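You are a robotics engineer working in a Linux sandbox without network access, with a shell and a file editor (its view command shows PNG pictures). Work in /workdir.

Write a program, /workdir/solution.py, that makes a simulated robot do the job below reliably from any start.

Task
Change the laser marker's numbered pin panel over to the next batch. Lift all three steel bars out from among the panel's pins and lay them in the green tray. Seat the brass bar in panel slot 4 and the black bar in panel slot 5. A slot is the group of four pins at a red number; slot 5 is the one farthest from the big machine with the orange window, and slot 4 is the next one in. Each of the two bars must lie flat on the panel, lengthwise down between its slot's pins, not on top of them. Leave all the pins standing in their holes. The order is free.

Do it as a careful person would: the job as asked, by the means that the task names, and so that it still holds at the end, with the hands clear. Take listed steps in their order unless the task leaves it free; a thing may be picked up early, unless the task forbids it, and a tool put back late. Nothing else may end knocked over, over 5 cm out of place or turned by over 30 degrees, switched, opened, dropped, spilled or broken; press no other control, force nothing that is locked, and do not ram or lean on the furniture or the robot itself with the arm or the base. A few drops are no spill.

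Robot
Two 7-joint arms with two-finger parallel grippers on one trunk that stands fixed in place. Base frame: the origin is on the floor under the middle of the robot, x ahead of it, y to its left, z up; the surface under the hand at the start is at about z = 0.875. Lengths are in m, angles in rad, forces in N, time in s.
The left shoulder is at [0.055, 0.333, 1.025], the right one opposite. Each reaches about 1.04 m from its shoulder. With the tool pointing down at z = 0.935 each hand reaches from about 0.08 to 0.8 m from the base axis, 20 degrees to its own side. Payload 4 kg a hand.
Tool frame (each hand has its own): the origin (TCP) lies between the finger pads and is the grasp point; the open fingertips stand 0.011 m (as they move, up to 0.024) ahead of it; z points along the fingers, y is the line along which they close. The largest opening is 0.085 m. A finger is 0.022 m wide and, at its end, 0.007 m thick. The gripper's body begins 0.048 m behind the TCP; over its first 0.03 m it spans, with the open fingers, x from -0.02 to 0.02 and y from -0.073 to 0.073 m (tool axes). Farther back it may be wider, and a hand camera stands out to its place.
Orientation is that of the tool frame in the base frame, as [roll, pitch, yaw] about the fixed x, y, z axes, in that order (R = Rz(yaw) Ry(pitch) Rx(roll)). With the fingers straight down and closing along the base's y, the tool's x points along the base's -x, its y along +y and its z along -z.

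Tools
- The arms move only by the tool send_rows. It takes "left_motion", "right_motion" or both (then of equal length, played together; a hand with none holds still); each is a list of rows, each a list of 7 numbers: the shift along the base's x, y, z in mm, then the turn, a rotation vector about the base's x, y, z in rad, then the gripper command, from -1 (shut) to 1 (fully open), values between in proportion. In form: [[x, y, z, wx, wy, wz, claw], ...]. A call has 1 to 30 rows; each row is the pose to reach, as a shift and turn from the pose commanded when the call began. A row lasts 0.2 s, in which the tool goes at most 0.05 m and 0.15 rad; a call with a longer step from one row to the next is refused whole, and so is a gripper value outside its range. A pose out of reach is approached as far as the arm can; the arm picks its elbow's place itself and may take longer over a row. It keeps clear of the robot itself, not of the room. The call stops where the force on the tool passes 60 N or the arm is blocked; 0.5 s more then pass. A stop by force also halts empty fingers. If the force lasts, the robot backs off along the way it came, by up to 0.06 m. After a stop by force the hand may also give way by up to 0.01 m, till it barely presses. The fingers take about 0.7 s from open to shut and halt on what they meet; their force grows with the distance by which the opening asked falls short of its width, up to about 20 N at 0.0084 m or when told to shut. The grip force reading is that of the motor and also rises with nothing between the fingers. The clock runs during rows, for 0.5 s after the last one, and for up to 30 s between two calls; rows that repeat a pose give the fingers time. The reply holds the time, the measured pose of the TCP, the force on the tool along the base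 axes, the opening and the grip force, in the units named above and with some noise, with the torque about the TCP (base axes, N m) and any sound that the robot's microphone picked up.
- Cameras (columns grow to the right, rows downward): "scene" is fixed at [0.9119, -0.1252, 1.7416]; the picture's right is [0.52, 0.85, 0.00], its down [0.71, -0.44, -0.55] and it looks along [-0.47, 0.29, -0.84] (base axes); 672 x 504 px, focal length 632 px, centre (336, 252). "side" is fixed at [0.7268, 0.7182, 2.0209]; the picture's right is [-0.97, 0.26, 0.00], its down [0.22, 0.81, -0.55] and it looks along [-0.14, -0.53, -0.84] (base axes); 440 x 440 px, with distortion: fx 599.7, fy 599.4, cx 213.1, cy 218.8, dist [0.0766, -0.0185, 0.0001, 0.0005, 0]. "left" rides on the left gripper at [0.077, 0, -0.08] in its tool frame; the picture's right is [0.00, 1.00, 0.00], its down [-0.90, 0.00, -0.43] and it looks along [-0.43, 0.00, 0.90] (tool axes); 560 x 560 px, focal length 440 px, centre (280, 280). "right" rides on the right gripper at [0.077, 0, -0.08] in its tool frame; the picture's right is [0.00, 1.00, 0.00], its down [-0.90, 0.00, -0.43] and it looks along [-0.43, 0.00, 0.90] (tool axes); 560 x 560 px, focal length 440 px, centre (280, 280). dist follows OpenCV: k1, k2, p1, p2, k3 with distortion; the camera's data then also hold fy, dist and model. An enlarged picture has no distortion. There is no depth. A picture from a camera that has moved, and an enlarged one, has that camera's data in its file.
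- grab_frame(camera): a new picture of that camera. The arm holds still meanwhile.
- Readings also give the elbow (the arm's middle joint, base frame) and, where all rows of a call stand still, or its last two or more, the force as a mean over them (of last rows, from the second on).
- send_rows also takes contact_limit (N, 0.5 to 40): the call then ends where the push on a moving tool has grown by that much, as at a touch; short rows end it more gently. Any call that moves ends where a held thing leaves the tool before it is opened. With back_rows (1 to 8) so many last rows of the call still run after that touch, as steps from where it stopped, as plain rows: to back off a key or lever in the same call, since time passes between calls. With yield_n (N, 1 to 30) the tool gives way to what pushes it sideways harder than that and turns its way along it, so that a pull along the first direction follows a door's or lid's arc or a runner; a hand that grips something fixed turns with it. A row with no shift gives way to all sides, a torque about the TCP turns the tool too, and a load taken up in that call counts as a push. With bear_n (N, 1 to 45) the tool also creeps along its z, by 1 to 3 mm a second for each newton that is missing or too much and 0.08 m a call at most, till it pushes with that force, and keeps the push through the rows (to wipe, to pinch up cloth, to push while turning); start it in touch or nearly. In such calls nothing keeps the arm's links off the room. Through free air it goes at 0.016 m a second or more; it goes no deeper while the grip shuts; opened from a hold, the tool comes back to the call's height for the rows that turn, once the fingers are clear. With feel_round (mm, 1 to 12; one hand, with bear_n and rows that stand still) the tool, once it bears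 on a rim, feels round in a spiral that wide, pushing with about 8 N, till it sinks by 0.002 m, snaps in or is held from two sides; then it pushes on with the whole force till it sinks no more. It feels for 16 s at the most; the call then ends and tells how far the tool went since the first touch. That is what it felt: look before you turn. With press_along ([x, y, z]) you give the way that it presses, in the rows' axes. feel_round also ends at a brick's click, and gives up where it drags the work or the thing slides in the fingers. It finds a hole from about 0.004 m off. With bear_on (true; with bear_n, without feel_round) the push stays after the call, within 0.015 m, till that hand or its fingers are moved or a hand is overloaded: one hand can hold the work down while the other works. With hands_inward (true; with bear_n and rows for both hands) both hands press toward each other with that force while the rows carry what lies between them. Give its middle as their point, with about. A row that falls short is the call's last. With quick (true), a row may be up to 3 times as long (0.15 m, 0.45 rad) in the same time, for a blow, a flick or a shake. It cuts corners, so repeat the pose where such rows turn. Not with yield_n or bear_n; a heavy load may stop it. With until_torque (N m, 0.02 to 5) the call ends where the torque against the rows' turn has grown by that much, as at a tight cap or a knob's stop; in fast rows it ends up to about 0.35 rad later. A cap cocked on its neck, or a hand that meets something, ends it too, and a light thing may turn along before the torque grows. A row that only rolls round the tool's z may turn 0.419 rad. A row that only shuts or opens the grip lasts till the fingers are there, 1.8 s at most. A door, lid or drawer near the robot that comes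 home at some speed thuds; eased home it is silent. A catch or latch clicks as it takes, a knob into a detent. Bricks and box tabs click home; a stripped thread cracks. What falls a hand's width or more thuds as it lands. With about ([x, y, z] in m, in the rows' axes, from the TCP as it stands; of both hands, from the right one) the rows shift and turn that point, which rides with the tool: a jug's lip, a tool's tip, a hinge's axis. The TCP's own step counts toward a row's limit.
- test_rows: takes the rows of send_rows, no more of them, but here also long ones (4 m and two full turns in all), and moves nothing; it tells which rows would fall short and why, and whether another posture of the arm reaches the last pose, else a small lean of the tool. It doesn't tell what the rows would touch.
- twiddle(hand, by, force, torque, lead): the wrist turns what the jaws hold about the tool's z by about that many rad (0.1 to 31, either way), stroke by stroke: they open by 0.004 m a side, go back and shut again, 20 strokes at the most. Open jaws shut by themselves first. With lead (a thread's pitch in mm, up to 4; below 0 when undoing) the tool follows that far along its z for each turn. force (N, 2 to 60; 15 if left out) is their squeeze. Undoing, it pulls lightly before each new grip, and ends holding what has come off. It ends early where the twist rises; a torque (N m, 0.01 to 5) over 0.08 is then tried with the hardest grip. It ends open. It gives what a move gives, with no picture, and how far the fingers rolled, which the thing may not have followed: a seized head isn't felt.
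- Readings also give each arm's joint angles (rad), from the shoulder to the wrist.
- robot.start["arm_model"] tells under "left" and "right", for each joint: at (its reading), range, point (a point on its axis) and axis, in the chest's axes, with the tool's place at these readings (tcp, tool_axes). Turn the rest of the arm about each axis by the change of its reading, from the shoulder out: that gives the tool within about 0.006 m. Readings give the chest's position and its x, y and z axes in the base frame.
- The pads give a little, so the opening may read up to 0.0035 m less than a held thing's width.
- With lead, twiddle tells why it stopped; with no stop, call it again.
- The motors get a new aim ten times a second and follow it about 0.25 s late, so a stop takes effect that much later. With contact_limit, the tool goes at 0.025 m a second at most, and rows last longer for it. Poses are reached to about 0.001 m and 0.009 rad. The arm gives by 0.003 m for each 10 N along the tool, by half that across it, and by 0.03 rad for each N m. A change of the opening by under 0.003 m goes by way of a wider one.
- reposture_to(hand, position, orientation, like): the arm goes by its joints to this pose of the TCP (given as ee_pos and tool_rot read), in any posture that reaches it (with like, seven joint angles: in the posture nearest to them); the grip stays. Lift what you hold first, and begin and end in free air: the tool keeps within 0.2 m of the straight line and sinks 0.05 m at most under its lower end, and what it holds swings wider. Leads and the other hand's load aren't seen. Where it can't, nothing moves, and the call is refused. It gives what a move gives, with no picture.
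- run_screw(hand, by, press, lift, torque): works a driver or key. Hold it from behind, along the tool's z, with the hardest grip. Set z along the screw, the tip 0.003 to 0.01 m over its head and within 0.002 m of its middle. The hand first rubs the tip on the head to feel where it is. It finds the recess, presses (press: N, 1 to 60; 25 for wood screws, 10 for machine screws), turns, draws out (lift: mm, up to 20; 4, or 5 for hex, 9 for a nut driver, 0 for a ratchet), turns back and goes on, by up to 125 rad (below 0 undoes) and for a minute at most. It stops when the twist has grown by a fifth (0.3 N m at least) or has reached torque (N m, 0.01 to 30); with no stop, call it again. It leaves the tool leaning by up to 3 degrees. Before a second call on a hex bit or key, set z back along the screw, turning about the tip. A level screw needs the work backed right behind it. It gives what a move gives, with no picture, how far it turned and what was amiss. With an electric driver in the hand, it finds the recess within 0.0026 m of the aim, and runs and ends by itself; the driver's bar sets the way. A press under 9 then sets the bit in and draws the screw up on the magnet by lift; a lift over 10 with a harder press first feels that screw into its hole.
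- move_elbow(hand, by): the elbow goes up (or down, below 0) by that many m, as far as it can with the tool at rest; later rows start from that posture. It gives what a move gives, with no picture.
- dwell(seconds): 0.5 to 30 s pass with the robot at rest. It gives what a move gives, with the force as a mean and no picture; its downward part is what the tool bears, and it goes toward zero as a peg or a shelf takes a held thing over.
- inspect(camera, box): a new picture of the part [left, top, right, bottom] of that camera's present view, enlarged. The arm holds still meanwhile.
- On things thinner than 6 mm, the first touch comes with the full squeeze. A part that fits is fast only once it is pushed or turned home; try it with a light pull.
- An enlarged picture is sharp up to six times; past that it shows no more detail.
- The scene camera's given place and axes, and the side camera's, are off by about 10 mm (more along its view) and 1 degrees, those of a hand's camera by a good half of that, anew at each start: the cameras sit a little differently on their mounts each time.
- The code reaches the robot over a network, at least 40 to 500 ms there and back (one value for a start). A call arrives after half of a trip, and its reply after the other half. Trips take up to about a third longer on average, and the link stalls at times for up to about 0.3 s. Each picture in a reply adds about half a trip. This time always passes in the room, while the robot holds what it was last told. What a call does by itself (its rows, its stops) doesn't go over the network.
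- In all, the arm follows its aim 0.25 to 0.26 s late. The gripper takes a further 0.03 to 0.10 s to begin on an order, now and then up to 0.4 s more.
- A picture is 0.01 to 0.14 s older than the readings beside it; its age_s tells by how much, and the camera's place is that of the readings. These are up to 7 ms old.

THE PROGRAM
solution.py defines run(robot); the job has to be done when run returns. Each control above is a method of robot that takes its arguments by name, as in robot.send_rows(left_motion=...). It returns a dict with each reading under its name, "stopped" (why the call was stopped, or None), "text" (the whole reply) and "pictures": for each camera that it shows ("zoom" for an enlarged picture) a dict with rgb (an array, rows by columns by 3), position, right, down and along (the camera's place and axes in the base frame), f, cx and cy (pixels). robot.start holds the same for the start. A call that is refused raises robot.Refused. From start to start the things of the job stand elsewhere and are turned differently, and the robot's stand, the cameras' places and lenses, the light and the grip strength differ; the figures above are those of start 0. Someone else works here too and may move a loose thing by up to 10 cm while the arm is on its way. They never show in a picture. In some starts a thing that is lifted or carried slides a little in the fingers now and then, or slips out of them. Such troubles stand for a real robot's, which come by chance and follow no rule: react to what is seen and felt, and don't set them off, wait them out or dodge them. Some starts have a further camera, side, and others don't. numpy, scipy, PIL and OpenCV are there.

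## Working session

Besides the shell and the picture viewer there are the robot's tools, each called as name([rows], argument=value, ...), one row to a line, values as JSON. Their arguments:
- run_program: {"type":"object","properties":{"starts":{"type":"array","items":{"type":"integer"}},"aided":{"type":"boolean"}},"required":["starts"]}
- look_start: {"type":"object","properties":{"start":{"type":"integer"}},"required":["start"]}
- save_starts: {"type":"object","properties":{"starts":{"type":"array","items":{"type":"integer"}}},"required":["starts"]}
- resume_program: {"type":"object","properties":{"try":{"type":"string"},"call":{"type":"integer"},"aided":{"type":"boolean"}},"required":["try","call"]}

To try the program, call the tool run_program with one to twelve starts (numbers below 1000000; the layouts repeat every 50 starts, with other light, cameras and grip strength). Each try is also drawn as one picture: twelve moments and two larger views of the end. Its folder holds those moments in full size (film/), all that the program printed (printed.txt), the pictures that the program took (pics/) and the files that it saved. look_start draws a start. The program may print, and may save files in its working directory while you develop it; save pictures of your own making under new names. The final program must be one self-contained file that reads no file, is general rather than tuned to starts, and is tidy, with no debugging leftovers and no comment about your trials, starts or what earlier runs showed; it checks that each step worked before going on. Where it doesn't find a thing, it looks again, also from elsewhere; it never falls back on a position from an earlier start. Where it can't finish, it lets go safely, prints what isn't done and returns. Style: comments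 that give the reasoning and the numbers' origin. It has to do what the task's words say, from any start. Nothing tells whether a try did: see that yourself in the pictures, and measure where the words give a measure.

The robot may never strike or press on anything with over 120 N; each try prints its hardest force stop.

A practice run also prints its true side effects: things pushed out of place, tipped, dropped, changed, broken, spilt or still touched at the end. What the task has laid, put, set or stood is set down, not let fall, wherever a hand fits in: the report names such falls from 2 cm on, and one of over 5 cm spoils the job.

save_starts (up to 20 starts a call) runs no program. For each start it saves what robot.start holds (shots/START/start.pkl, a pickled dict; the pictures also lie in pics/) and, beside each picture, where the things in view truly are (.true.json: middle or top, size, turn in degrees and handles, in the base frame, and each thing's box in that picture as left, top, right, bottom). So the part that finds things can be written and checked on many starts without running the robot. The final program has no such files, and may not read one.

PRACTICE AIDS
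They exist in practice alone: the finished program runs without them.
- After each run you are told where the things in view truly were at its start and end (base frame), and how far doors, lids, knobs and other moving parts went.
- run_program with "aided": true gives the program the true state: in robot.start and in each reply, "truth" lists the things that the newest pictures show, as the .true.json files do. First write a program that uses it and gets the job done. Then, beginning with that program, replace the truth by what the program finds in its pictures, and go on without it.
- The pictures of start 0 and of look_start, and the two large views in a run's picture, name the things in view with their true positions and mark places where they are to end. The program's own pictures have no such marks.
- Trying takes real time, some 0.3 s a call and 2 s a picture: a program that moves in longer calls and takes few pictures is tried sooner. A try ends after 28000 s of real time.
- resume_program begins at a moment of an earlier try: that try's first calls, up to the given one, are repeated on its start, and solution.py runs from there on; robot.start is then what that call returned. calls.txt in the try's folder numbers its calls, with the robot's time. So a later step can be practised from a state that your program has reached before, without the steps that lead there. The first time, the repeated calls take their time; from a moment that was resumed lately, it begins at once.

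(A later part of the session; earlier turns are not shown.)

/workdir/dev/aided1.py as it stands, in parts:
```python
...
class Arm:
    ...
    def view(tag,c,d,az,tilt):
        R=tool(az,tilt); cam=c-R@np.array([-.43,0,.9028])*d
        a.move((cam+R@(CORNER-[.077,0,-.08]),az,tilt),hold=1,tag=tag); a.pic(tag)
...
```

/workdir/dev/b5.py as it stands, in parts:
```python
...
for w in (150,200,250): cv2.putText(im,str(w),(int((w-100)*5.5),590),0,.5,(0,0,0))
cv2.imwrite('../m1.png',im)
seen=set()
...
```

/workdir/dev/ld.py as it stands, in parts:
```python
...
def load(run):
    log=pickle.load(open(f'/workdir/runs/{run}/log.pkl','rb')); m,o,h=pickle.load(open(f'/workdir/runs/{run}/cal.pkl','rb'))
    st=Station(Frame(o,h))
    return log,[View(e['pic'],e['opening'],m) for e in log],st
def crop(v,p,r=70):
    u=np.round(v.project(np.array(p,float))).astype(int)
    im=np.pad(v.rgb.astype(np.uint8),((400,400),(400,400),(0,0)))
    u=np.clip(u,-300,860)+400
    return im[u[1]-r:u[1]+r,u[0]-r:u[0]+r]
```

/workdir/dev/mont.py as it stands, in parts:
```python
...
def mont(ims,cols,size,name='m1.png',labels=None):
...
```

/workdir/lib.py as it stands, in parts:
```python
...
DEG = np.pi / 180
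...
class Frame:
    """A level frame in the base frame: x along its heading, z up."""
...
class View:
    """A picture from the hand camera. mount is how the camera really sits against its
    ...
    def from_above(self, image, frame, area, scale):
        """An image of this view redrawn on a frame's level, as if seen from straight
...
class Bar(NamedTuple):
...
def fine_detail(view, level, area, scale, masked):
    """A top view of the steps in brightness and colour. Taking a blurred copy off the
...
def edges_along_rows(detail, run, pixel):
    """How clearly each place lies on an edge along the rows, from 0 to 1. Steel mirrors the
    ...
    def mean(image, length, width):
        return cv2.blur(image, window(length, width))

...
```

```bash
cd /workdir && cat src/70_job.py; cat dev/ev.py; cat build.sh; ls dev
```

```text
# ---------------------------------------------------------------- the job

# Places for the camera in the panel's frame, with the hand's turn against the panel and its
# lean in degrees. Different turns and leans tell the camera's mount from the panel's place,
# and two far-apart views from one direction fix the panel's heading.
CALIBRATION_VIEWS = [((-0.17, -0.07, 0.21), 35, 50), ((-0.19, 0.09, 0.21), -45, 50),
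                     ((-0.09, 0.0, 0.16), 0, 15), ((-0.13, -0.10, 0.19), 0, 46),
                     ((-0.13, 0.10, 0.19), 0, 46)]
# Steel stands out best from straight above, where it mirrors no lamp. The first views cover
# the slots and the table. The further ones show a bar whole, past the fingers, however it
# lies on panel or table; the farther from the robot, the more the hand has to lean.
FIRST_VIEWS = [((0.0, -0.036, 0.21), 0, 42), ((0.0, 0.107, 0.21), 0, 42),
               ((-0.29, 0.0, 0.29), 0, 25), ((-0.44, 0.0, 0.29), 0, 25)]
FURTHER_VIEWS = [((x, y, height), 0, lean)
                 for x, height, lean in ((-0.34, 0.18, 20), (-0.25, 0.18, 20), (-0.15, 0.21, 25),
                                         (-0.09, 0.21, 28), (-0.03, 0.21, 40), (-0.43, 0.18, 20))
                 for y in (0.11, 0.0, -0.11)]


class Job:
    """The right arm does all the work: only it reaches both the steel bars and slot 5."""

    def __init__(self, robot):
        self.robot = robot
        self.arm = Arm(robot, "right")
        self.mount, self.is_calibrated = np.zeros(6), False
        self.station = None
        self.held = None            # the bar in the fingers and its grip
        self.easy_posture = None
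        self.failures = []          # the frames and poses at which no bar could be taken
        self.empty_pin_holes = 0

    # ---- getting about

    def park_left_arm(self):
        """Swing the idle hand out to the side. It stays at about the height at which the
        hands start, above the bench's things; much higher, its wrist would be overbent."""
        left, shoulder, side = Arm(self.robot, "left"), SHOULDER * [1, -1, 1], 55 * DEG
        swing = side - np.arctan2(*(left.pose.point - shoulder)[1::-1])
        left.move(Pose(shoulder + 0.32 * ahead(side) + 0.14 * UP, left.pose.heading + swing, 0.0))

    def travel(self, goal, opening=WIDEST):
        """Up, across, and after a halt down to the goal, unless that is close below. Empty
        fingers take the opening at that halt, where they have room."""
        self.arm.move(*self.station.way(self.arm.pose, goal, self.held and self.held[1]))
        if not self.held:
            self.arm.set_opening(opening)
        if goal.point[2] < self.arm.pose.point[2] - 0.013:
            self.arm.move(goal, step=0.02)

    def unwind(self):
        """The elbow wanders from move to move, till a joint is at its end. Go back to a
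        posture that is known to be good; returns False if it was within 0.4 rad of that."""
        pose, joints = self.easy_posture

        def is_wound():
            return np.abs(np.subtract(self.arm.joints, joints)).max() > 0.4

        if not is_wound():
            return False
        self.travel(pose)
        if is_wound():
            self.arm.reposture(pose, joints)
        return True

    # ---- looking

    def picture(self):
        picture = self.robot.grab_frame(camera="right")["pictures"]["right"]
        return View(picture, self.arm.opening, self.mount)

    def look(self, place, turn, lean):
        """A picture from a place, or from as near to it as the arm gets."""
        panel = self.station.panel
        pose = camera_pose(panel.to_base(place), panel.heading + turn * DEG, lean * DEG)
        with contextlib.suppress(FellShort):
            self.travel(within_reach(self.station.raised(pose)))
        return self.picture()

    def find_panel(self):
        """Look round from 0.5 m over the table, where a picture spans 0.6 m, until the whole
        panel is in view. Then close in on it."""
        for heading, distance in itertools.product((38, 55, 20, 72, 0, -25), (0.56, 0.46)):
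            place = at_height(SHOULDER + distance * ahead(heading * DEG), TABLE_Z + 0.5)
            pose = within_reach(camera_pose(place, heading * DEG, 45 * DEG))
            # Turn first: leaning while the hand faces the trunk would overbend the wrist.
            with contextlib.suppress(FellShort):
                self.arm.move(self.arm.pose._replace(heading=pose.heading), pose)
            view = self.picture()
            match = match_panel(view, TABLE_Z + PANEL_HEIGHT)
            if match:
                break
        else:
            raise Setback("the panel was not found")
        rough, sightings = match[0], [(view, *match[1:])]
        self.station = Station(rough)
        for viewpoint in CALIBRATION_VIEWS:
            view = self.look(*viewpoint)
            match = match_panel(view, rough.origin[2], rough)
            if match:
                sightings.append((view, *match[1:]))
        mount, panel, error = calibrate(sightings, rough)
        # A good fit leaves about 0.1 px.
        if len(sightings) < len(CALIBRATION_VIEWS) or error > 0.5:
            raise Setback("the pictures of the panel disagree")
        self.mount, self.is_calibrated, self.station = mount, True, Station(panel)

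    def failed_poses(self, bar):
        return [pose for frame, pose in self.failures if bar.frame.lines_up(frame, 0.008, 15 * DEG)]

    def doubted(self, bar):
        """A sighting counts for less after each failure to take a bar there. A shadow is
        then dropped after one or two tries, and a clear bar only after six or more."""
        return bar._replace(rating=bar.rating - 0.04 * len(self.failed_poses(bar)))

    def survey(self, extra=0):
        """Find the tray and the bars anew, from more places while any is missing. With extra,
        look from all places and keep so many more sightings of each kind."""
        station, seen, table_views, tray = self.station, [], [], None
        holes = np.zeros(len(PINS), bool)
        for count, (place, turn, lean) in enumerate(FIRST_VIEWS + FURTHER_VIEWS, 1):
            view = self.look(place, turn, lean)
            if place[0] > PANEL_AREA[0]:
                seen += map(self.doubted, find_bars(view, station.panel, PANEL_AREA))
                holes |= empty_holes(view, station.panel.to_base(PINS))
            else:
                self.easy_posture = self.easy_posture or (self.arm.pose, self.arm.joints)
                floor = station.table.moved(PLATE * UP)
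                seen += map(self.doubted, find_bars(view, floor, FREE_TABLE))
                table_views.append(view)
                tray = find_tray(table_views, station.table)
            station.bars = likeliest(seen, extra)
            sure = sum(bar.rating > SURE_RATING for bar in station.bars) + bool(self.held)
            if count >= len(FIRST_VIEWS) and tray and sure >= sum(COUNTS.values()) and not extra:
                break
        if tray:
            station.move_tray(tray)
        self.empty_pin_holes = int(holes.sum())
        # The tray's floor is higher than the plate, on which the tray may partly stand.
        station.bars = [bar._replace(frame=bar.frame.moved(0.003 * UP))
                        if station.in_tray(bar.frame) else bar for bar in station.bars]

    def tray_has_moved(self, view):
        """The test for a moved tray, with the bars left out, and 5 mm round them."""
        station = self.station
        frames = [bar.frame for bar in station.bars]
        if self.held:
            frames.append(self.held[1].frame(self.arm.pose))
        for frame in frames:
            view.hide(frame.to_base(box_corners((-0.04, 0.04, -0.011, 0.011, -0.004, 0.013))))
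        return station.tray is not None and tray_has_moved(view, station.table, station.tray)

    # ---- taking a bar

    def choose_plan(self, bar):
        """The best plan that the arm can really follow, with a grip that hasn't failed twice."""
        def has_failed(grip):
            pose = grip.pose(bar.frame)
            return 1 < sum(level_distance(pose.point, other.point) < 0.005
                           and abs(pose.heading - other.heading) < 10 * DEG
                           for other in self.failed_poses(bar))

        def can_follow(grip, place):
            start, end = grip.pose(bar.frame), grip.pose(place)
            return self.arm.can_reach(*station.way(self.arm.pose, start), start,
                                      *station.way(start, end, grip), end)

        station = self.station
        plans = (plan for plan in Planner(station, bar).plans() if not has_failed(plan[0]))
        for grip, place, is_goal in itertools.islice(plans, 30):
            if can_follow(grip, place) or self.unwind() and can_follow(grip, place):
                return grip, place, is_goal
        return None

    def pick(self, bar, grip):
        """Take the bar and draw it straight up. Returns whether it lies flat in the grip."""
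        arm = self.arm
        self.travel(grip.pose(bar.frame).shifted(HOVER * UP), grip.opening)
        self.failures.append((bar.frame, grip.pose(bar.frame)))     # until it has worked
        # Things may have been moved since they were last seen, so look once more.
        view = self.picture()
        frame = measure_bar(view, bar.frame)
        if frame is None or self.tray_has_moved(view):
            raise Setback("the bar or the tray is no longer where it was")
        # The bars are thin: only fingers that have touched the floor hold all of their height.
        pose = grip.pose(frame)
        growth = (tip_reach(grip.width) - tip_reach(grip.opening)) * np.cos(grip.lean)
        if arm.lower(pose.shifted(-growth * UP)) > 0.004:      # bars are 6 mm high, pins 9 mm
            raise Setback("a finger came down on something")
        if growth > 0.001:
            arm.move(pose.at(arm.pose.point[2] + growth))
        arm.set_opening(0.0)
        # On so narrow a bar the opening reads true to 1 mm, and tells which way up it lies.
        flat = abs(arm.opening - grip.width) < 0.002
        if not flat and abs(arm.opening - BAR_THICKNESS) > 0.002:
            arm.set_opening(grip.opening)
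            raise Setback("the fingers did not shut on the bar alone")
        self.failures = [(frame, pose) for frame, pose in self.failures
                         if level_distance(frame.origin, bar.frame.origin) > 0.008]
        self.station.forget(bar)
        self.held = bar, grip
        arm.move(arm.pose.shifted(0.015 * UP), step=0.003)
        return flat

    def draw_free(self, bar):
        """Draw a hemmed-in bar to where the fingers fit, by another way after each failure.
        Returns whether there was a way to try."""
        arm, station, tries = self.arm, self.station, len(self.failed_poses(bar))
        for start, end in itertools.islice(Planner(station, bar).drags(), tries, tries + 6):
            if arm.can_reach(*station.way(arm.pose, start), start, end):
                self.failures.append((bar.frame, start))
                self.travel(start.shifted(HOVER * UP), opening=0.0)
                arm.lower(start)
                arm.rub(end.point - start.point, TOUCH)
                arm.move(arm.pose.shifted(HOVER * UP), step=0.005)
                return True
        return False

    # ---- setting it down

    def check_grip(self):
        if self.arm.opening < BAR_THICKNESS / 2:
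            raise Setback("the bar slipped out of the fingers")

    def let_go(self):
        """Open the fingers on a bar that rests, and return it as it lies now."""
        self.check_grip()
        bar, grip = self.held
        self.arm.set_opening(grip.letting_go().opening)
        self.held = None
        bar = bar._replace(frame=grip.frame(self.arm.pose))
        self.station.bars.append(bar)
        return bar

    def set_down(self, place):
        """Lower the held bar onto a place. Returns how far above it that met something."""
        pose = self.held[1].pose(place)
        self.travel(pose.shifted(HOVER * UP))
        self.check_grip()
        if self.tray_has_moved(self.picture()):
            self.survey()
            raise Setback("the tray was no longer where it had been")
        return self.arm.lower(pose)

    def see_lying(self, goal, distance, turn):
        """Draw the fingers out and return the bar's frame, if it is seen to lie at its goal."""
        self.arm.move(self.arm.pose.shifted(HOVER * UP), step=0.005)
        frame = measure_bar(self.picture(), goal)
        if frame is None or not frame.lines_up(goal, distance, turn):
            raise Setback("the bar did not stay where it was set down")
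        return frame

    def lay_in_tray(self, place):
        # A bar that has slid in the fingers touches up to 6 mm early; a rim does so by more.
        if self.set_down(place) > 0.007:
            raise Setback("the bar came down on something in the tray")
        self.station.laid.append(self.see_lying(self.let_go().frame, 0.007, 6 * DEG))

    def set_aside(self, places):
        """Put the held bar on the table, to be gripped afresh. One that stands on its narrow
        side is pushed over near its top, upwards as well, since that edge rises as it tips."""
        arm, grip = self.arm, self.held[1]
        on_edge = arm.opening < BAR_THICKNESS + 0.002
        for place in itertools.islice(places, 12):
            pose = grip.pose(place)
            if arm.can_reach(*self.station.way(arm.pose, pose, grip), pose):
                break
        else:
            raise Setback("there is no room to set the bar down")
        self.set_down(place)
        self.let_go()
        if on_edge:
            here, sideways = arm.pose, ahead(arm.pose.heading + np.pi / 2)
            arm.move(here.shifted(0.008 * UP), here.shifted(0.008 * (UP + sideways)),
                     here.shifted(0.013 * UP + 0.017 * sideways), step=0.003)

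    def aim_at_slot(self):
        """The slot's frame and the pose that seats the held bar in it. One picture shows
        the bar and the holes before the slot, so errors of camera and arm drop out."""
        bar, grip = self.held
        panel, slot = self.station.panel, SLOTS[GOAL_SLOTS[bar.kind]]
        for back in (0.15, 0.16, 0.14):
            # From here the rows of holes lie on both sides of the held bar.
            point = panel.to_base([-back, 0.7 * slot[1], TRAVEL])
            self.travel(Pose(point, panel.heading, grip.lean))
            self.check_grip()
            view, expected = self.picture(), grip.frame(self.arm.pose)
            match = match_panel(view, panel.origin[2], panel)
            held = measure_bar(view, expected, masked=False)
            if match and held:
                goal = match[0].moved(slot, -grip.turn)
                return goal, grip.pose(goal.moved(-expected.to_local(held.origin)))
        raise Setback("the bar and its slot could not be seen together")

    def seat(self):
        """Lower the held bar between its pins. The arm strays by about as much as the pins
        allow, so it may land on one, 9 mm up; then it tries again, a little to the side."""
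        arm = self.arm
        goal, pose = self.aim_at_slot()
        sideways, correction = ahead(pose.heading + np.pi / 2), 0.0
        self.travel(pose.shifted(0.020 * UP))
        for search in (0, 0, 0, 0.0008, -0.0008, 0.0016, -0.0016):
            aim = pose.shifted((search + correction) * sideways)
            height = arm.lower(aim)
            self.check_grip()
            if 0.002 < height < 0.007:
                # It may only rub a pin: from the middle it goes on down.
                height = arm.lower(aim)
            if height < 0.007:
                break
            correction = 0.5 * (aim.point - arm.pose.point) @ sideways
            arm.move(arm.pose.shifted(0.004 * UP))
        else:
            raise Setback("the bar did not go down between the pins")
        floor = min(arm.pose.point[2], pose.point[2] + 0.001)
        self.let_go()
        frame = self.see_lying(goal, 0.004, 3 * DEG)
        # Feel its top with the shut fingertips: with one end on a pin it is 5 mm too high.
        arm.set_opening(0.0)
        if arm.lower(pose._replace(point=at_height(goal.origin, floor + BAR_THICKNESS))) > 0.003:
            raise Setback("the bar does not lie flat in its slot")
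        self.station.laid.append(frame)

    # ---- the whole

    def move_next_bar(self):
        """Bring a bar to its goal or nearer to it. Returns False if there is none to move."""
        for bar in self.station.pending():
            plan = self.choose_plan(bar)
            if plan:
                break
        else:
            return False
        grip, place, is_goal = plan
        flat = self.pick(bar, grip)
        if not flat or not is_goal:
            self.set_aside(Planner(self.station, bar).spare_places(grip) if is_goal else [place])
            self.survey()
        elif bar.kind == "steel":
            self.lay_in_tray(place)
        else:
            self.seat()
        return True

    def recover(self):
        """Put down what a setback has left in the fingers, and get the hand up and unwound."""
        if self.held and self.arm.opening < BAR_THICKNESS / 2:
            self.held = None
            self.arm.set_opening(GRIPS[0].opening)
        if self.held:
            self.set_aside(Planner(self.station, self.held[0]).spare_places(self.held[1]))
        self.arm.move(self.station.raised(self.arm.pose), step=0.01)
        if self.easy_posture:
            self.unwind()

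    def work(self):
        """Go on until a fresh survey finds all bars in their goals, or three in a row find no
        way there. A smooth job takes two rounds and five moves; the limits end a hopeless one."""
        stuck = 0
        for attempt in range(24):
            try:
                if attempt == 0:
                    self.park_left_arm()
                if self.station:
                    self.recover()
                if not self.is_calibrated:
                    self.find_panel()
                # Where nothing could be moved, a false sighting may have ousted a faint real one.
                self.survey(extra=stuck)
                if not any(map(self.station.missing, COUNTS)):
                    return
                moves = 0
                while moves < 8 and self.move_next_bar():
                    moves += 1
                has_acted = moves or any(map(self.draw_free, self.station.pending()))
                stuck = 0 if has_acted else stuck + 1
                if stuck == 3:
                    return
            except (Setback, self.robot.Refused) as setback:
                print(f"Setback: {setback}")

    def leave(self):
        """Let go of anything still held, where it rests, and lift the hand clear."""
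        if self.station is None:
            return
        try:
            if self.held and self.arm.opening > BAR_THICKNESS / 2:
                self.arm.lower(self.arm.pose.at(self.station.table.origin[2]))
                self.let_go()
            self.arm.move(self.arm.pose.at(self.station.panel.origin[2] + 0.15), step=0.02)
        except (Setback, self.robot.Refused) as setback:
            print(f"The hand could not be lifted clear: {setback}")

    def undone(self):
        if not self.is_calibrated:
            return ["the panel was not found, and nothing was moved"]
        missing = self.station.missing
        left = [f"the {kind} bar is not seated in slot {slot}"
                for kind, slot in GOAL_SLOTS.items() if missing(kind)]
        if missing("steel"):
            left.append(f"{missing('steel')} of the steel bars could not be laid in the tray")
        if self.empty_pin_holes:
            left.append(f"{self.empty_pin_holes} of the pins are out of their holes")
        return left


def run(robot):
    job = Job(robot)
    try:
        job.work()
    finally:
        job.leave()
    undone = job.undone()
    print("Not done: " + "; ".join(undone) + "." if undone else "The panel is changed over.")
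"""ev.py PATCH: rate the dataset with lib patched by the given file."""
from ld import *
import os,collections
from multiprocessing import Pool
cv2.setNumThreads(1)
if len(sys.argv)>1 and sys.argv[1]!='-': exec(open(sys.argv[1]).read(),lib.__dict__)
DS=pickle.load(open('ds2.pkl','rb'))
lib.FAINT_RATING=float(os.environ.get('F',0.1))
def one(i):
    d=DS[i]; v=View(d['pic'],d['opening'],d['mount']); st=Station(Frame(*d['panel'])); pl=st.panel.to_local(v.place)
    top=pl[0]>PANEL_AREA[0]
    floor,area=(st.panel,PANEL_AREA) if top else (st.table.moved(PLATE*UP),FREE_TABLE)
    found=lib.find_bars(v,floor,area)
    T=[b for b in d['bars'] if abs(b['c'][2]-floor.origin[2])<.02]
    out=[];used=set()
    for b in T:
        if not v.shows(b['c']+np.array([[x,y,0] for x in(-.02,.02) for y in (-.02,.02)])).all(): 
            used|={j for j,f in enumerate(found) if level_distance(f.frame.origin,b['c'])<.02}; continue
        near=[(f.rating,j) for j,f in enumerate(found) if level_distance(f.frame.origin,b['c'])<.011]
        r,j=max(near+[(0,-1)]); used|={j for _,j in near}
        off=np.degrees(np.arctan2(level_distance(v.place,b['c']),v.place[2]-b['c'][2]))
        cls='edge' if abs(b['tilt']-90)<20 else 'tilt' if b['span']>.0115 else 'flat'
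        out.append((cls,i,r,b['kind'],found[j].kind if j>=0 else '-',off,level_distance(found[j].frame.origin,b['c']) if j>=0 else 0,b['c']))
    for j,f in enumerate(found):
        if j not in used: out.append(('ghost',i,f.rating,'-',f.kind,0,min([level_distance(f.frame.origin,b['c']) for b in T]+[1]),f.frame.origin+[0,0,.006]))
    return out
if __name__=='__main__':
    with Pool(2) as p: R=sum(p.map(one,range(len(DS)),4),[])
    pickle.dump(R,open('ev.pkl','wb'))
    np.set_printoptions(precision=2,suppress=True,linewidth=200)
    for cls in ('flat','edge','tilt'):
        x=[r[2] for r in R if r[0]==cls]; print(cls,len(x),np.percentile(x,[0,2,10,25,50,90]),'wrong kind',sum(r[3]!=r[4] for r in R if r[0]==cls and r[2]>0),'err',np.percentile([r[6]*1000 for r in R if r[0]==cls and r[2]>0],[50,90,100]))
    g=sorted([r[2] for r in R if r[0]=='ghost'])[::-1]; print('ghost',len(g),np.array(g[:12]),'20th/50th',np.array(g[19:20]+g[49:50]))
    B=collections.defaultdict(list)
    for r in R:
        if r[0] in('edge','tilt'): B[(r[0],DS[r[1]]['run'],r[3],tuple(np.round(r[7][:2],2).tolist()))].append(r[2])
    for k,x in sorted(B.items()): print(*k,np.array(sorted(x)[::-1]))
#!/bin/bash
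# build.sh [dev]: join the parts; with dev, append the logging wrapper
cd /workdir; cat src/[0-9]*.py > lib.py
if [ "$1" = lib ]; then exit; fi
cp lib.py solution.py
if [ -n "$1" ]; then cat dev/wrap.py >> solution.py; fi
if [ -n "$2" ]; then cat $2 >> solution.py; fi
a1.py
a2.py
a3.py
a4.py
aided1.py
b1.py
b2.py
b3.py
b4.py
b5.py
b6.py
b7.py
b8.py
b9.py
ba.py
c1.py
c2.py
c3.pkl
c3.py
c4.py
cases.pkl
col.pkl
cov.py
cov2.py
cov3.py
d1.py
d2.py
d3.py
d4.py
ds.pkl
ds2.pkl
ev.pkl
ev.py
first.py
g.py
he0.npy
hook.py
inject.py
ld.py
ld2.py
meas.py
mkset.py
mont.py
probe2.py
set.pkl
src_v1
src_v2
src_v3
story.sh
t1.py
t2.py
t3.py
t4.py
t5.py
t6.py
t7.py
t8.py
t9.py
wrap.py
```

```bash
cd /workdir/dev && cat ld.py; cat mont.py; cat d4.py | head -60; python - <<'E'
import pickle,numpy as np
DS=pickle.load(open('ds2.pkl','rb'))
R=pickle.load(open('ev.pkl','rb'))
import collections
print(collections.Counter(d['run'] for d in DS))
for r in R:
    if r[0]=='edge': print(r[1],DS[r[1]]['run'],round(r[2],2),r[3],r[4],round(r[5]),np.round(r[7],3))
print(DS[0]['bars'][0])
E
```

```text
import sys,pickle; sys.path[:0]=['/workdir','/workdir/dev']
from lib import *
import lib
from mont import mont
def load(run):
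    log=pickle.load(open(f'/workdir/runs/{run}/log.pkl','rb')); m,o,h=pickle.load(open(f'/workdir/runs/{run}/cal.pkl','rb'))
    st=Station(Frame(o,h))
    return log,[View(e['pic'],e['opening'],m) for e in log],st
def crop(v,p,r=70):
    u=np.round(v.project(np.array(p,float))).astype(int)
    im=np.pad(v.rgb.astype(np.uint8),((400,400),(400,400),(0,0)))
    u=np.clip(u,-300,860)+400
    return im[u[1]-r:u[1]+r,u[0]-r:u[0]+r]
import cv2,numpy as np
def mont(ims,cols,size,name='m1.png',labels=None):
    o=[]
    for i,im in enumerate(ims):
        if im.ndim==2: im=np.dstack([im]*3)
        s=size/max(im.shape[:2]); im=cv2.resize(np.ascontiguousarray(im[:,:,::-1]).astype(np.uint8),None,fx=s,fy=s,interpolation=cv2.INTER_AREA if s<1 else cv2.INTER_CUBIC)
        c=np.zeros((size,size,3),np.uint8); c[:im.shape[0],:im.shape[1]]=im[:size,:size]
        if labels: cv2.putText(c,str(labels[i]),(3,16),0,.5,(0,0,0),3); cv2.putText(c,str(labels[i]),(3,16),0,.5,(0,255,255),1)
        o.append(c)
    while len(o)%cols: o.append(o[0]*0)
    cv2.imwrite('/workdir/'+name,np.vstack([np.hstack(o[i:i+cols]) for i in range(0,len(o),cols)]))
"""Add survey views of the unaided runs; bars that the old detector is sure of count as true."""
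from ld import *
import glob,os,re
DS=pickle.load(open('ds.pkl','rb'))
def surveys(run):
    out=[];last=-1;pics=[]
    for l in open(f'/workdir/runs/{run}/trace.txt'):
        m=re.match(r'\d+ pic (\d+)',l)
        if m: pics.append(int(m[1]))
        if l.startswith('# survey'):
            bars=[dict(kind=k,c=np.array(eval(c))+[0,0,.003],tilt=0,span=.006) for k,c,r in re.findall(r'(steel|brass|black)F\((\[[^\]]*\]),[-0-9.]*\)r([0-9.]+)',l) if float(r)>.27]
            out.append((pics,bars))
        if l.startswith('#') and not l.startswith('# measure'): pics=[]
    return out
for d in DS:
    if not d['full']:
        for pics,bars in surveys(d['run']):
            if d['k'] in pics: d['bars']=d['bars']+bars; d['full']=True
DS=[d for d in DS if d['full']]
for f in sorted(glob.glob('/workdir/runs/0[12][18]_*/log.pkl')):
    run=os.path.basename(os.path.dirname(f))
    if run.startswith('011'): continue
    log=pickle.load(open(f,'rb')); m,o,h=pickle.load(open(f'/workdir/runs/{run}/cal.pkl','rb'))
    S=surveys(run)
    ks=[(k,S[0][1]) for k in S[0][0][:3]]+[(k,S[-1][1]) for k in S[-1][0][2:3] if len(S[-1][1])==5]
    for k,bars in ks:
        e=log[k]; DS.append(dict(run=run,k=k,pic=dict(e['pic']),opening=e['opening'],mount=m,panel=(o,h),bars=bars,full=True))
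pickle.dump(DS,open('ds2.pkl','wb')); print(len(DS))
Counter({'012_start23': 22, '021_start54': 19, '011_start20': 16, '011_start19': 15, '016_start6': 14, '021_start58': 14, '015_start8': 11, '012_start26': 10, '011_start26': 9, '015_start6': 4, '016_start29': 4, '018_start32': 4, '018_start63': 4, '018_start65': 4, '018_start67': 4, '018_start68': 4, '018_start71': 4, '018_start74': 4, '018_start82': 4, '021_start50': 4, '021_start51': 4, '021_start52': 4, '021_start53': 4, '021_start55': 4, '021_start56': 4, '021_start57': 4, '021_start59': 4, '021_start60': 4, '021_start61': 4, '012_start12': 3, '012_start3': 3, '012_start7': 3, '015_start3': 3, '015_start9': 3, '011_start2': 2, '012_start16': 2, '011_start14': 1, '011_start5': 1})
5 011_start19 0.22 steel steel 14 [ 0.59  -0.108  0.892]
6 011_start19 0.23 steel steel 26 [ 0.59  -0.108  0.892]
7 011_start19 0 steel - 15 [ 0.59  -0.108  0.892]
8 011_start19 0.3 steel steel 25 [ 0.59  -0.108  0.892]
9 011_start19 0.06 steel steel 20 [ 0.59  -0.108  0.892]
10 011_start19 0.26 steel steel 9 [ 0.579 -0.022  0.883]
13 011_start19 0.1 steel steel 26 [ 0.579 -0.022  0.883]
14 011_start19 0.15 steel steel 18 [ 0.579 -0.022  0.883]
15 011_start19 0.2 steel steel 17 [ 0.579 -0.022  0.883]
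20 011_start20 0.26 black black 12 [0.708 0.266 0.969]
21 011_start20 0.26 black black 38 [0.708 0.266 0.969]
22 011_start20 0.14 black black 26 [0.708 0.266 0.969]
25 011_start20 0.44 black black 10 [0.607 0.014 0.883]
28 011_start20 0.31 black black 14 [0.607 0.014 0.883]
31 011_start20 0.24 black black 18 [0.607 0.014 0.883]
33 011_start20 0.38 black black 18 [0.607 0.014 0.883]
39 011_start26 0.12 steel steel 18 [0.678 0.194 0.969]
48 012_start16 0.29 black black 10 [0.673 0.3   0.969]
50 012_start23 0.27 steel steel 16 [ 0.632 -0.062  0.881]
54 012_start23 0.26 steel steel 18 [ 0.632 -0.062  0.881]
55 012_start23 0.23 steel steel 7 [ 0.632 -0.062  0.881]
64 012_start23 0.26 steel steel 16 [ 0.632 -0.062  0.881]
65 012_start23 0.28 steel steel 15 [ 0.632 -0.062  0.881]
101 015_start8 0.29 steel steel 17 [0.69  0.211 0.969]
102 015_start8 0.22 steel steel 11 [ 0.641 -0.017  0.883]
103 015_start8 0.42 steel steel 29 [ 0.641 -0.017  0.883]
104 015_start8 0.31 steel steel 23 [ 0.641 -0.017  0.883]
117 016_start6 0.17 steel brass 30 [0.687 0.134 0.969]
119 016_start6 0.19 steel steel 15 [0.687 0.134 0.969]
120 016_start6 0.19 steel brass 21 [0.687 0.134 0.969]
124 016_start6 0.15 steel steel 27 [0.687 0.134 0.969]
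125 016_start6 0.19 steel steel 15 [0.687 0.134 0.969]
129 021_start54 0.11 steel steel 20 [0.677 0.108 0.969]
132 021_start54 0 steel - 2 [0.677 0.108 0.969]
137 021_start54 0.13 steel steel 20 [0.677 0.108 0.969]
139 021_start54 0 steel - 2 [0.677 0.108 0.969]
147 021_start58 0 steel - 17 [0.753 0.176 0.969]
149 021_start58 0 steel - 1 [0.753 0.176 0.969]
151 021_start58 0 steel - 9 [0.753 0.176 0.969]
{'kind': 'steel', 'c': array([0.725, 0.179, 0.965]), 'tilt': 0, 'span': 0.006000000000000005}
```

```bash
cd /workdir/dev && cat > e1.py <<'E'
from ld import *
DS=pickle.load(open('ds2.pkl','rb'))
R=pickle.load(open('ev.pkl','rb'))
ims=[];lab=[]
for r in R:
    if r[0]=='edge' and r[2]<.2:
        d=DS[r[1]]; v=View(d['pic'],d['opening'],d['mount'])
        ims.append(crop(v,r[7],100)); lab.append(f"{r[1]} {d['run'][4:]} {r[2]:.2f} {r[5]:.0f}")
mont(ims,5,300,labels=lab)
E
python e1.py
```

```text
(no output)
```

View /workdir/m1.png

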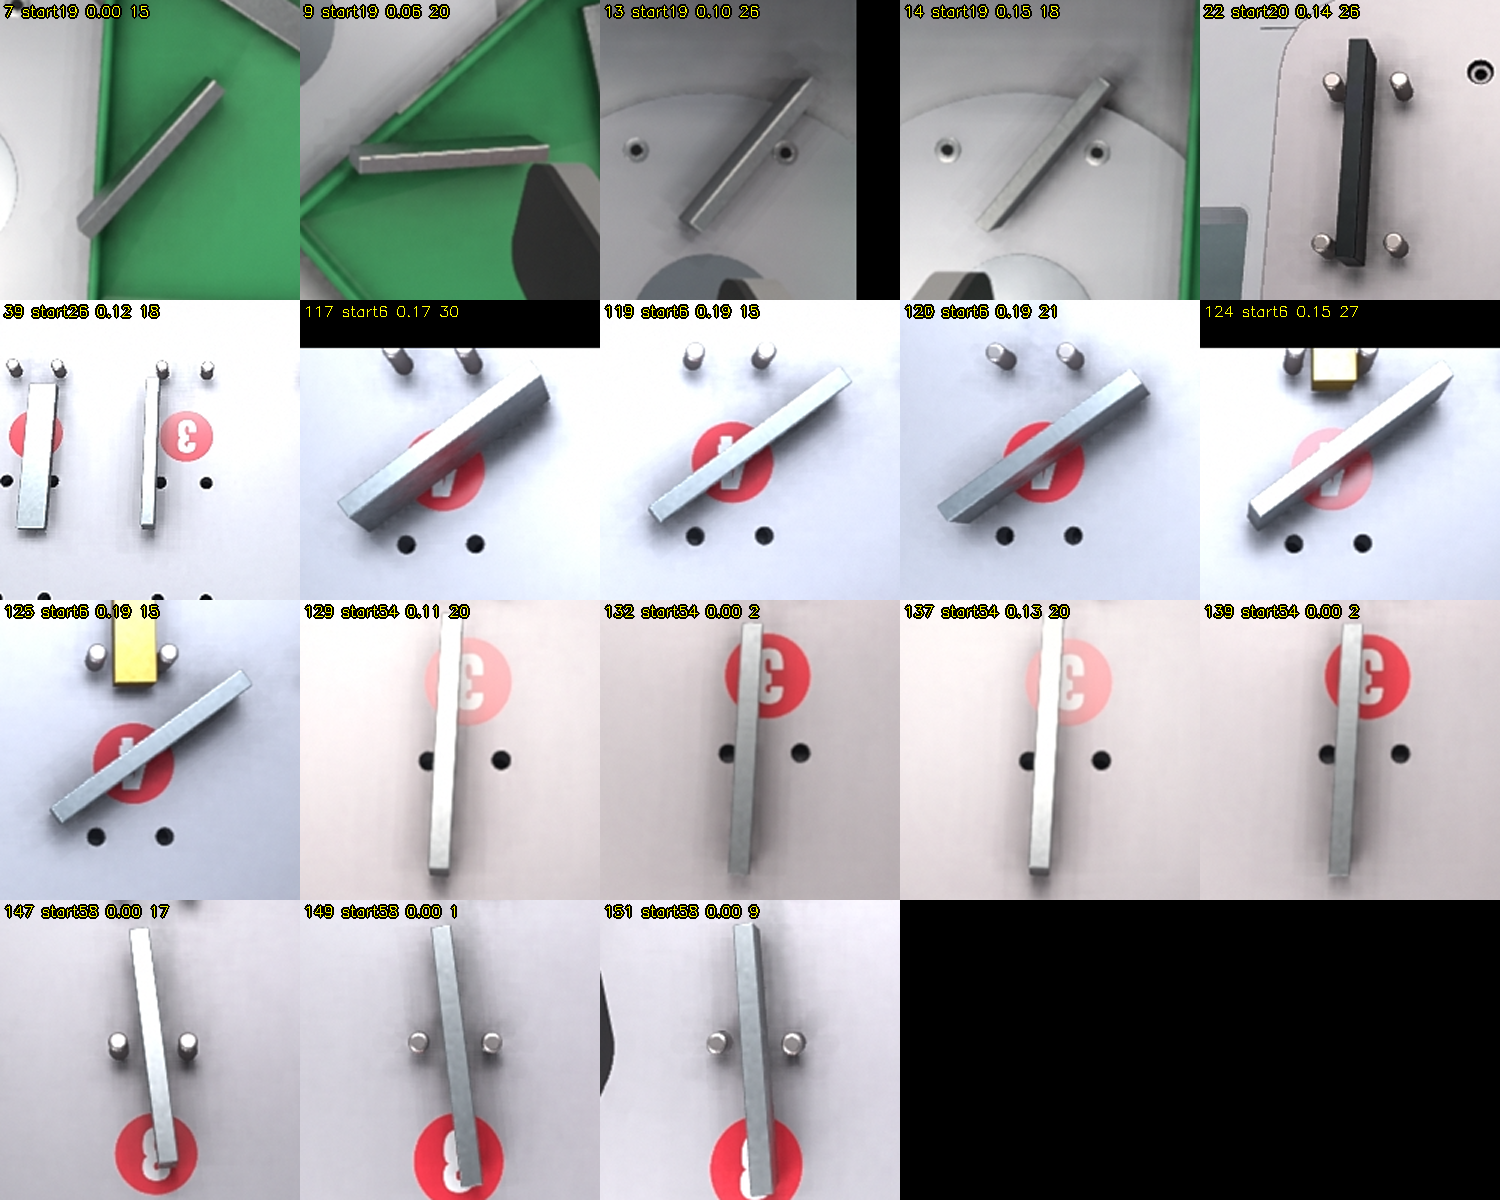

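```bash
cd /workdir/dev && cat > e2.py <<'E'
"""true directions for the edge bars, by local search with a simple edge measure; show maps"""
from ld import *
DS=pickle.load(open('ds2.pkl','rb'))
R=pickle.load(open('ev.pkl','rb'))
def grad_map(view,level,area,scale):
    logs=np.log(view.rgb+12)
    return cv2.pyrDown(view.from_above(cv2.GaussianBlur(logs,(0,0),0.6),level,area,scale/2))
out={}
for r in R:
    if r[0]!='edge': continue
    d=DS[r[1]]; v=View(d['pic'],d['opening'],d['mount']); c=r[7]+[0,0,.0065]
    best=(-1,0)
    for h in np.arange(0,180,1)*DEG:
        im=grad_map(v,Frame(c,h),(-.03,.03,-.006,.006),.0005)
        g=np.abs(cv2.Sobel(im,-1,0,1,ksize=1)).mean(2); a=np.abs(cv2.Sobel(im,-1,1,0,ksize=1)).mean(2)
        s=np.sort(np.median(g/(g+3*a+.02),axis=1))[-4:].sum()
        best=max(best,(s,h))
    out[r[1]]=(c,best[1],r[2])
pickle.dump(out,open('edge.pkl','wb'))
E
python e2.py; cat > e3.py <<'E'
from ld import *
DS=pickle.load(open('ds2.pkl','rb')); E=pickle.load(open('edge.pkl','rb'))
rows=[]
for i in (14,39,117,119,129,132,147,149,151,13):
    c,h,r=E[i]; d=DS[i]; v=View(d['pic'],d['opening'],d['mount'])
    level=Frame(c-[0,0,.007],h); area=(-.05,.05,-.014,.014); scale=.001
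    pixel=(v.place[2]-level.origin[2])/v.focal/scale
    det=fine_detail(v,level,area,scale,True)
    sides=edges_along_rows(det,7,pixel); ends=edges_along_rows(cv2.transpose(det),3,pixel).T
    im=v.from_above(v.rgb,level,area,scale/4)[:113,:401]
    up=lambda x:cv2.resize(np.dstack([x*255]*3),(404,116),interpolation=cv2.INTER_NEAREST)[:113,:401]
    rows.append(np.hstack([im[:,:,::-1],up(sides),up(ends)]))
cv2.imwrite('../m1.png',np.vstack(rows))
E
python e3.py
```

```text
[ WARN:0@0.885] global loadsave.cpp:1063 imwrite_ Unsupported depth image for selected encoder is fallbacked to CV_8U.
```

View /workdir/m1.png

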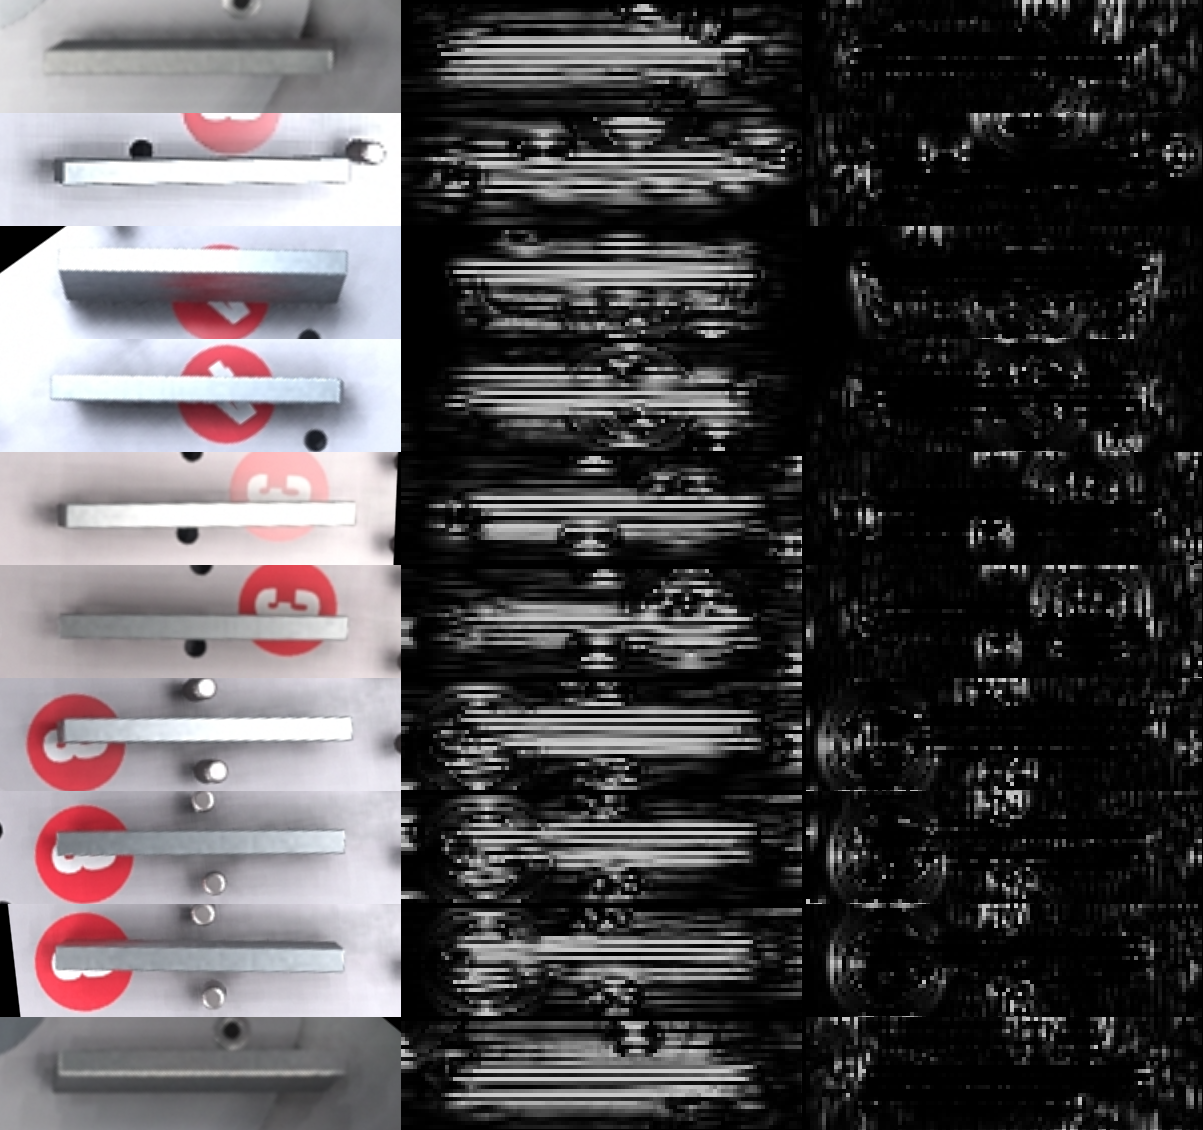

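```bash
cd /workdir/dev && cat > e3.py <<'E'
from ld import *
DS=pickle.load(open('ds2.pkl','rb')); E=pickle.load(open('edge.pkl','rb'))
def detail(view,level,area,scale):
    logs=cv2.GaussianBlur(np.log(view.rgb+12),(0,0),0.5)
    return cv2.pyrDown(view.from_above(logs,level,area,scale/2))
def edges(det,run,pixel):
    smooth=cv2.blur(det,(int(run)|1,1))
    m=np.full((1,3),1/3)
    along,across=(np.sqrt(cv2.transform(cv2.Sobel(smooth,-1,*o,ksize=1)**2,m)) for o in ((1,0),(0,1)))
    k=2*int(round(1.5*pixel+1))+1
    sharp=cv2.morphologyEx(across,cv2.MORPH_TOPHAT,np.ones((k,1),np.uint8))
    return sharp**2/(sharp**2+(0.018/max(pixel,1))**2+9*along**2+ (across-sharp)**2)
rows=[]
scale=float(sys.argv[1])
for i in (14,39,117,119,129,132,147,149,151,13):
    c,h,r=E[i]; d=DS[i]; v=View(d['pic'],d['opening'],d['mount'])
    level=Frame(c-[0,0,.007],h); area=(-.05,.05,-.014,.014)
    pixel=(v.place[2]-level.origin[2])/v.focal/scale
    det=detail(v,level,area,scale)
    sides=edges(det,.005/scale,pixel); ends=edges(cv2.transpose(det),.002/scale,pixel).T
    im=v.from_above(v.rgb,level,area,.00025)[:113,:401]
    up=lambda x:cv2.resize(np.dstack([x*255]*3),(401,113),interpolation=cv2.INTER_NEAREST)[:113,:401]
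    rows.append(np.hstack([im[:,:,::-1],up(sides),up(ends)]))
cv2.imwrite('../m1.png',np.vstack(rows).astype(np.uint8))
E
python e3.py .0005; python -c "import cv2;print(cv2.__version__, cv2.createLineSegmentDetector())"
```

```text
4.12.0 < cv2.LineSegmentDetector 0x7f2e5d158c10>
```

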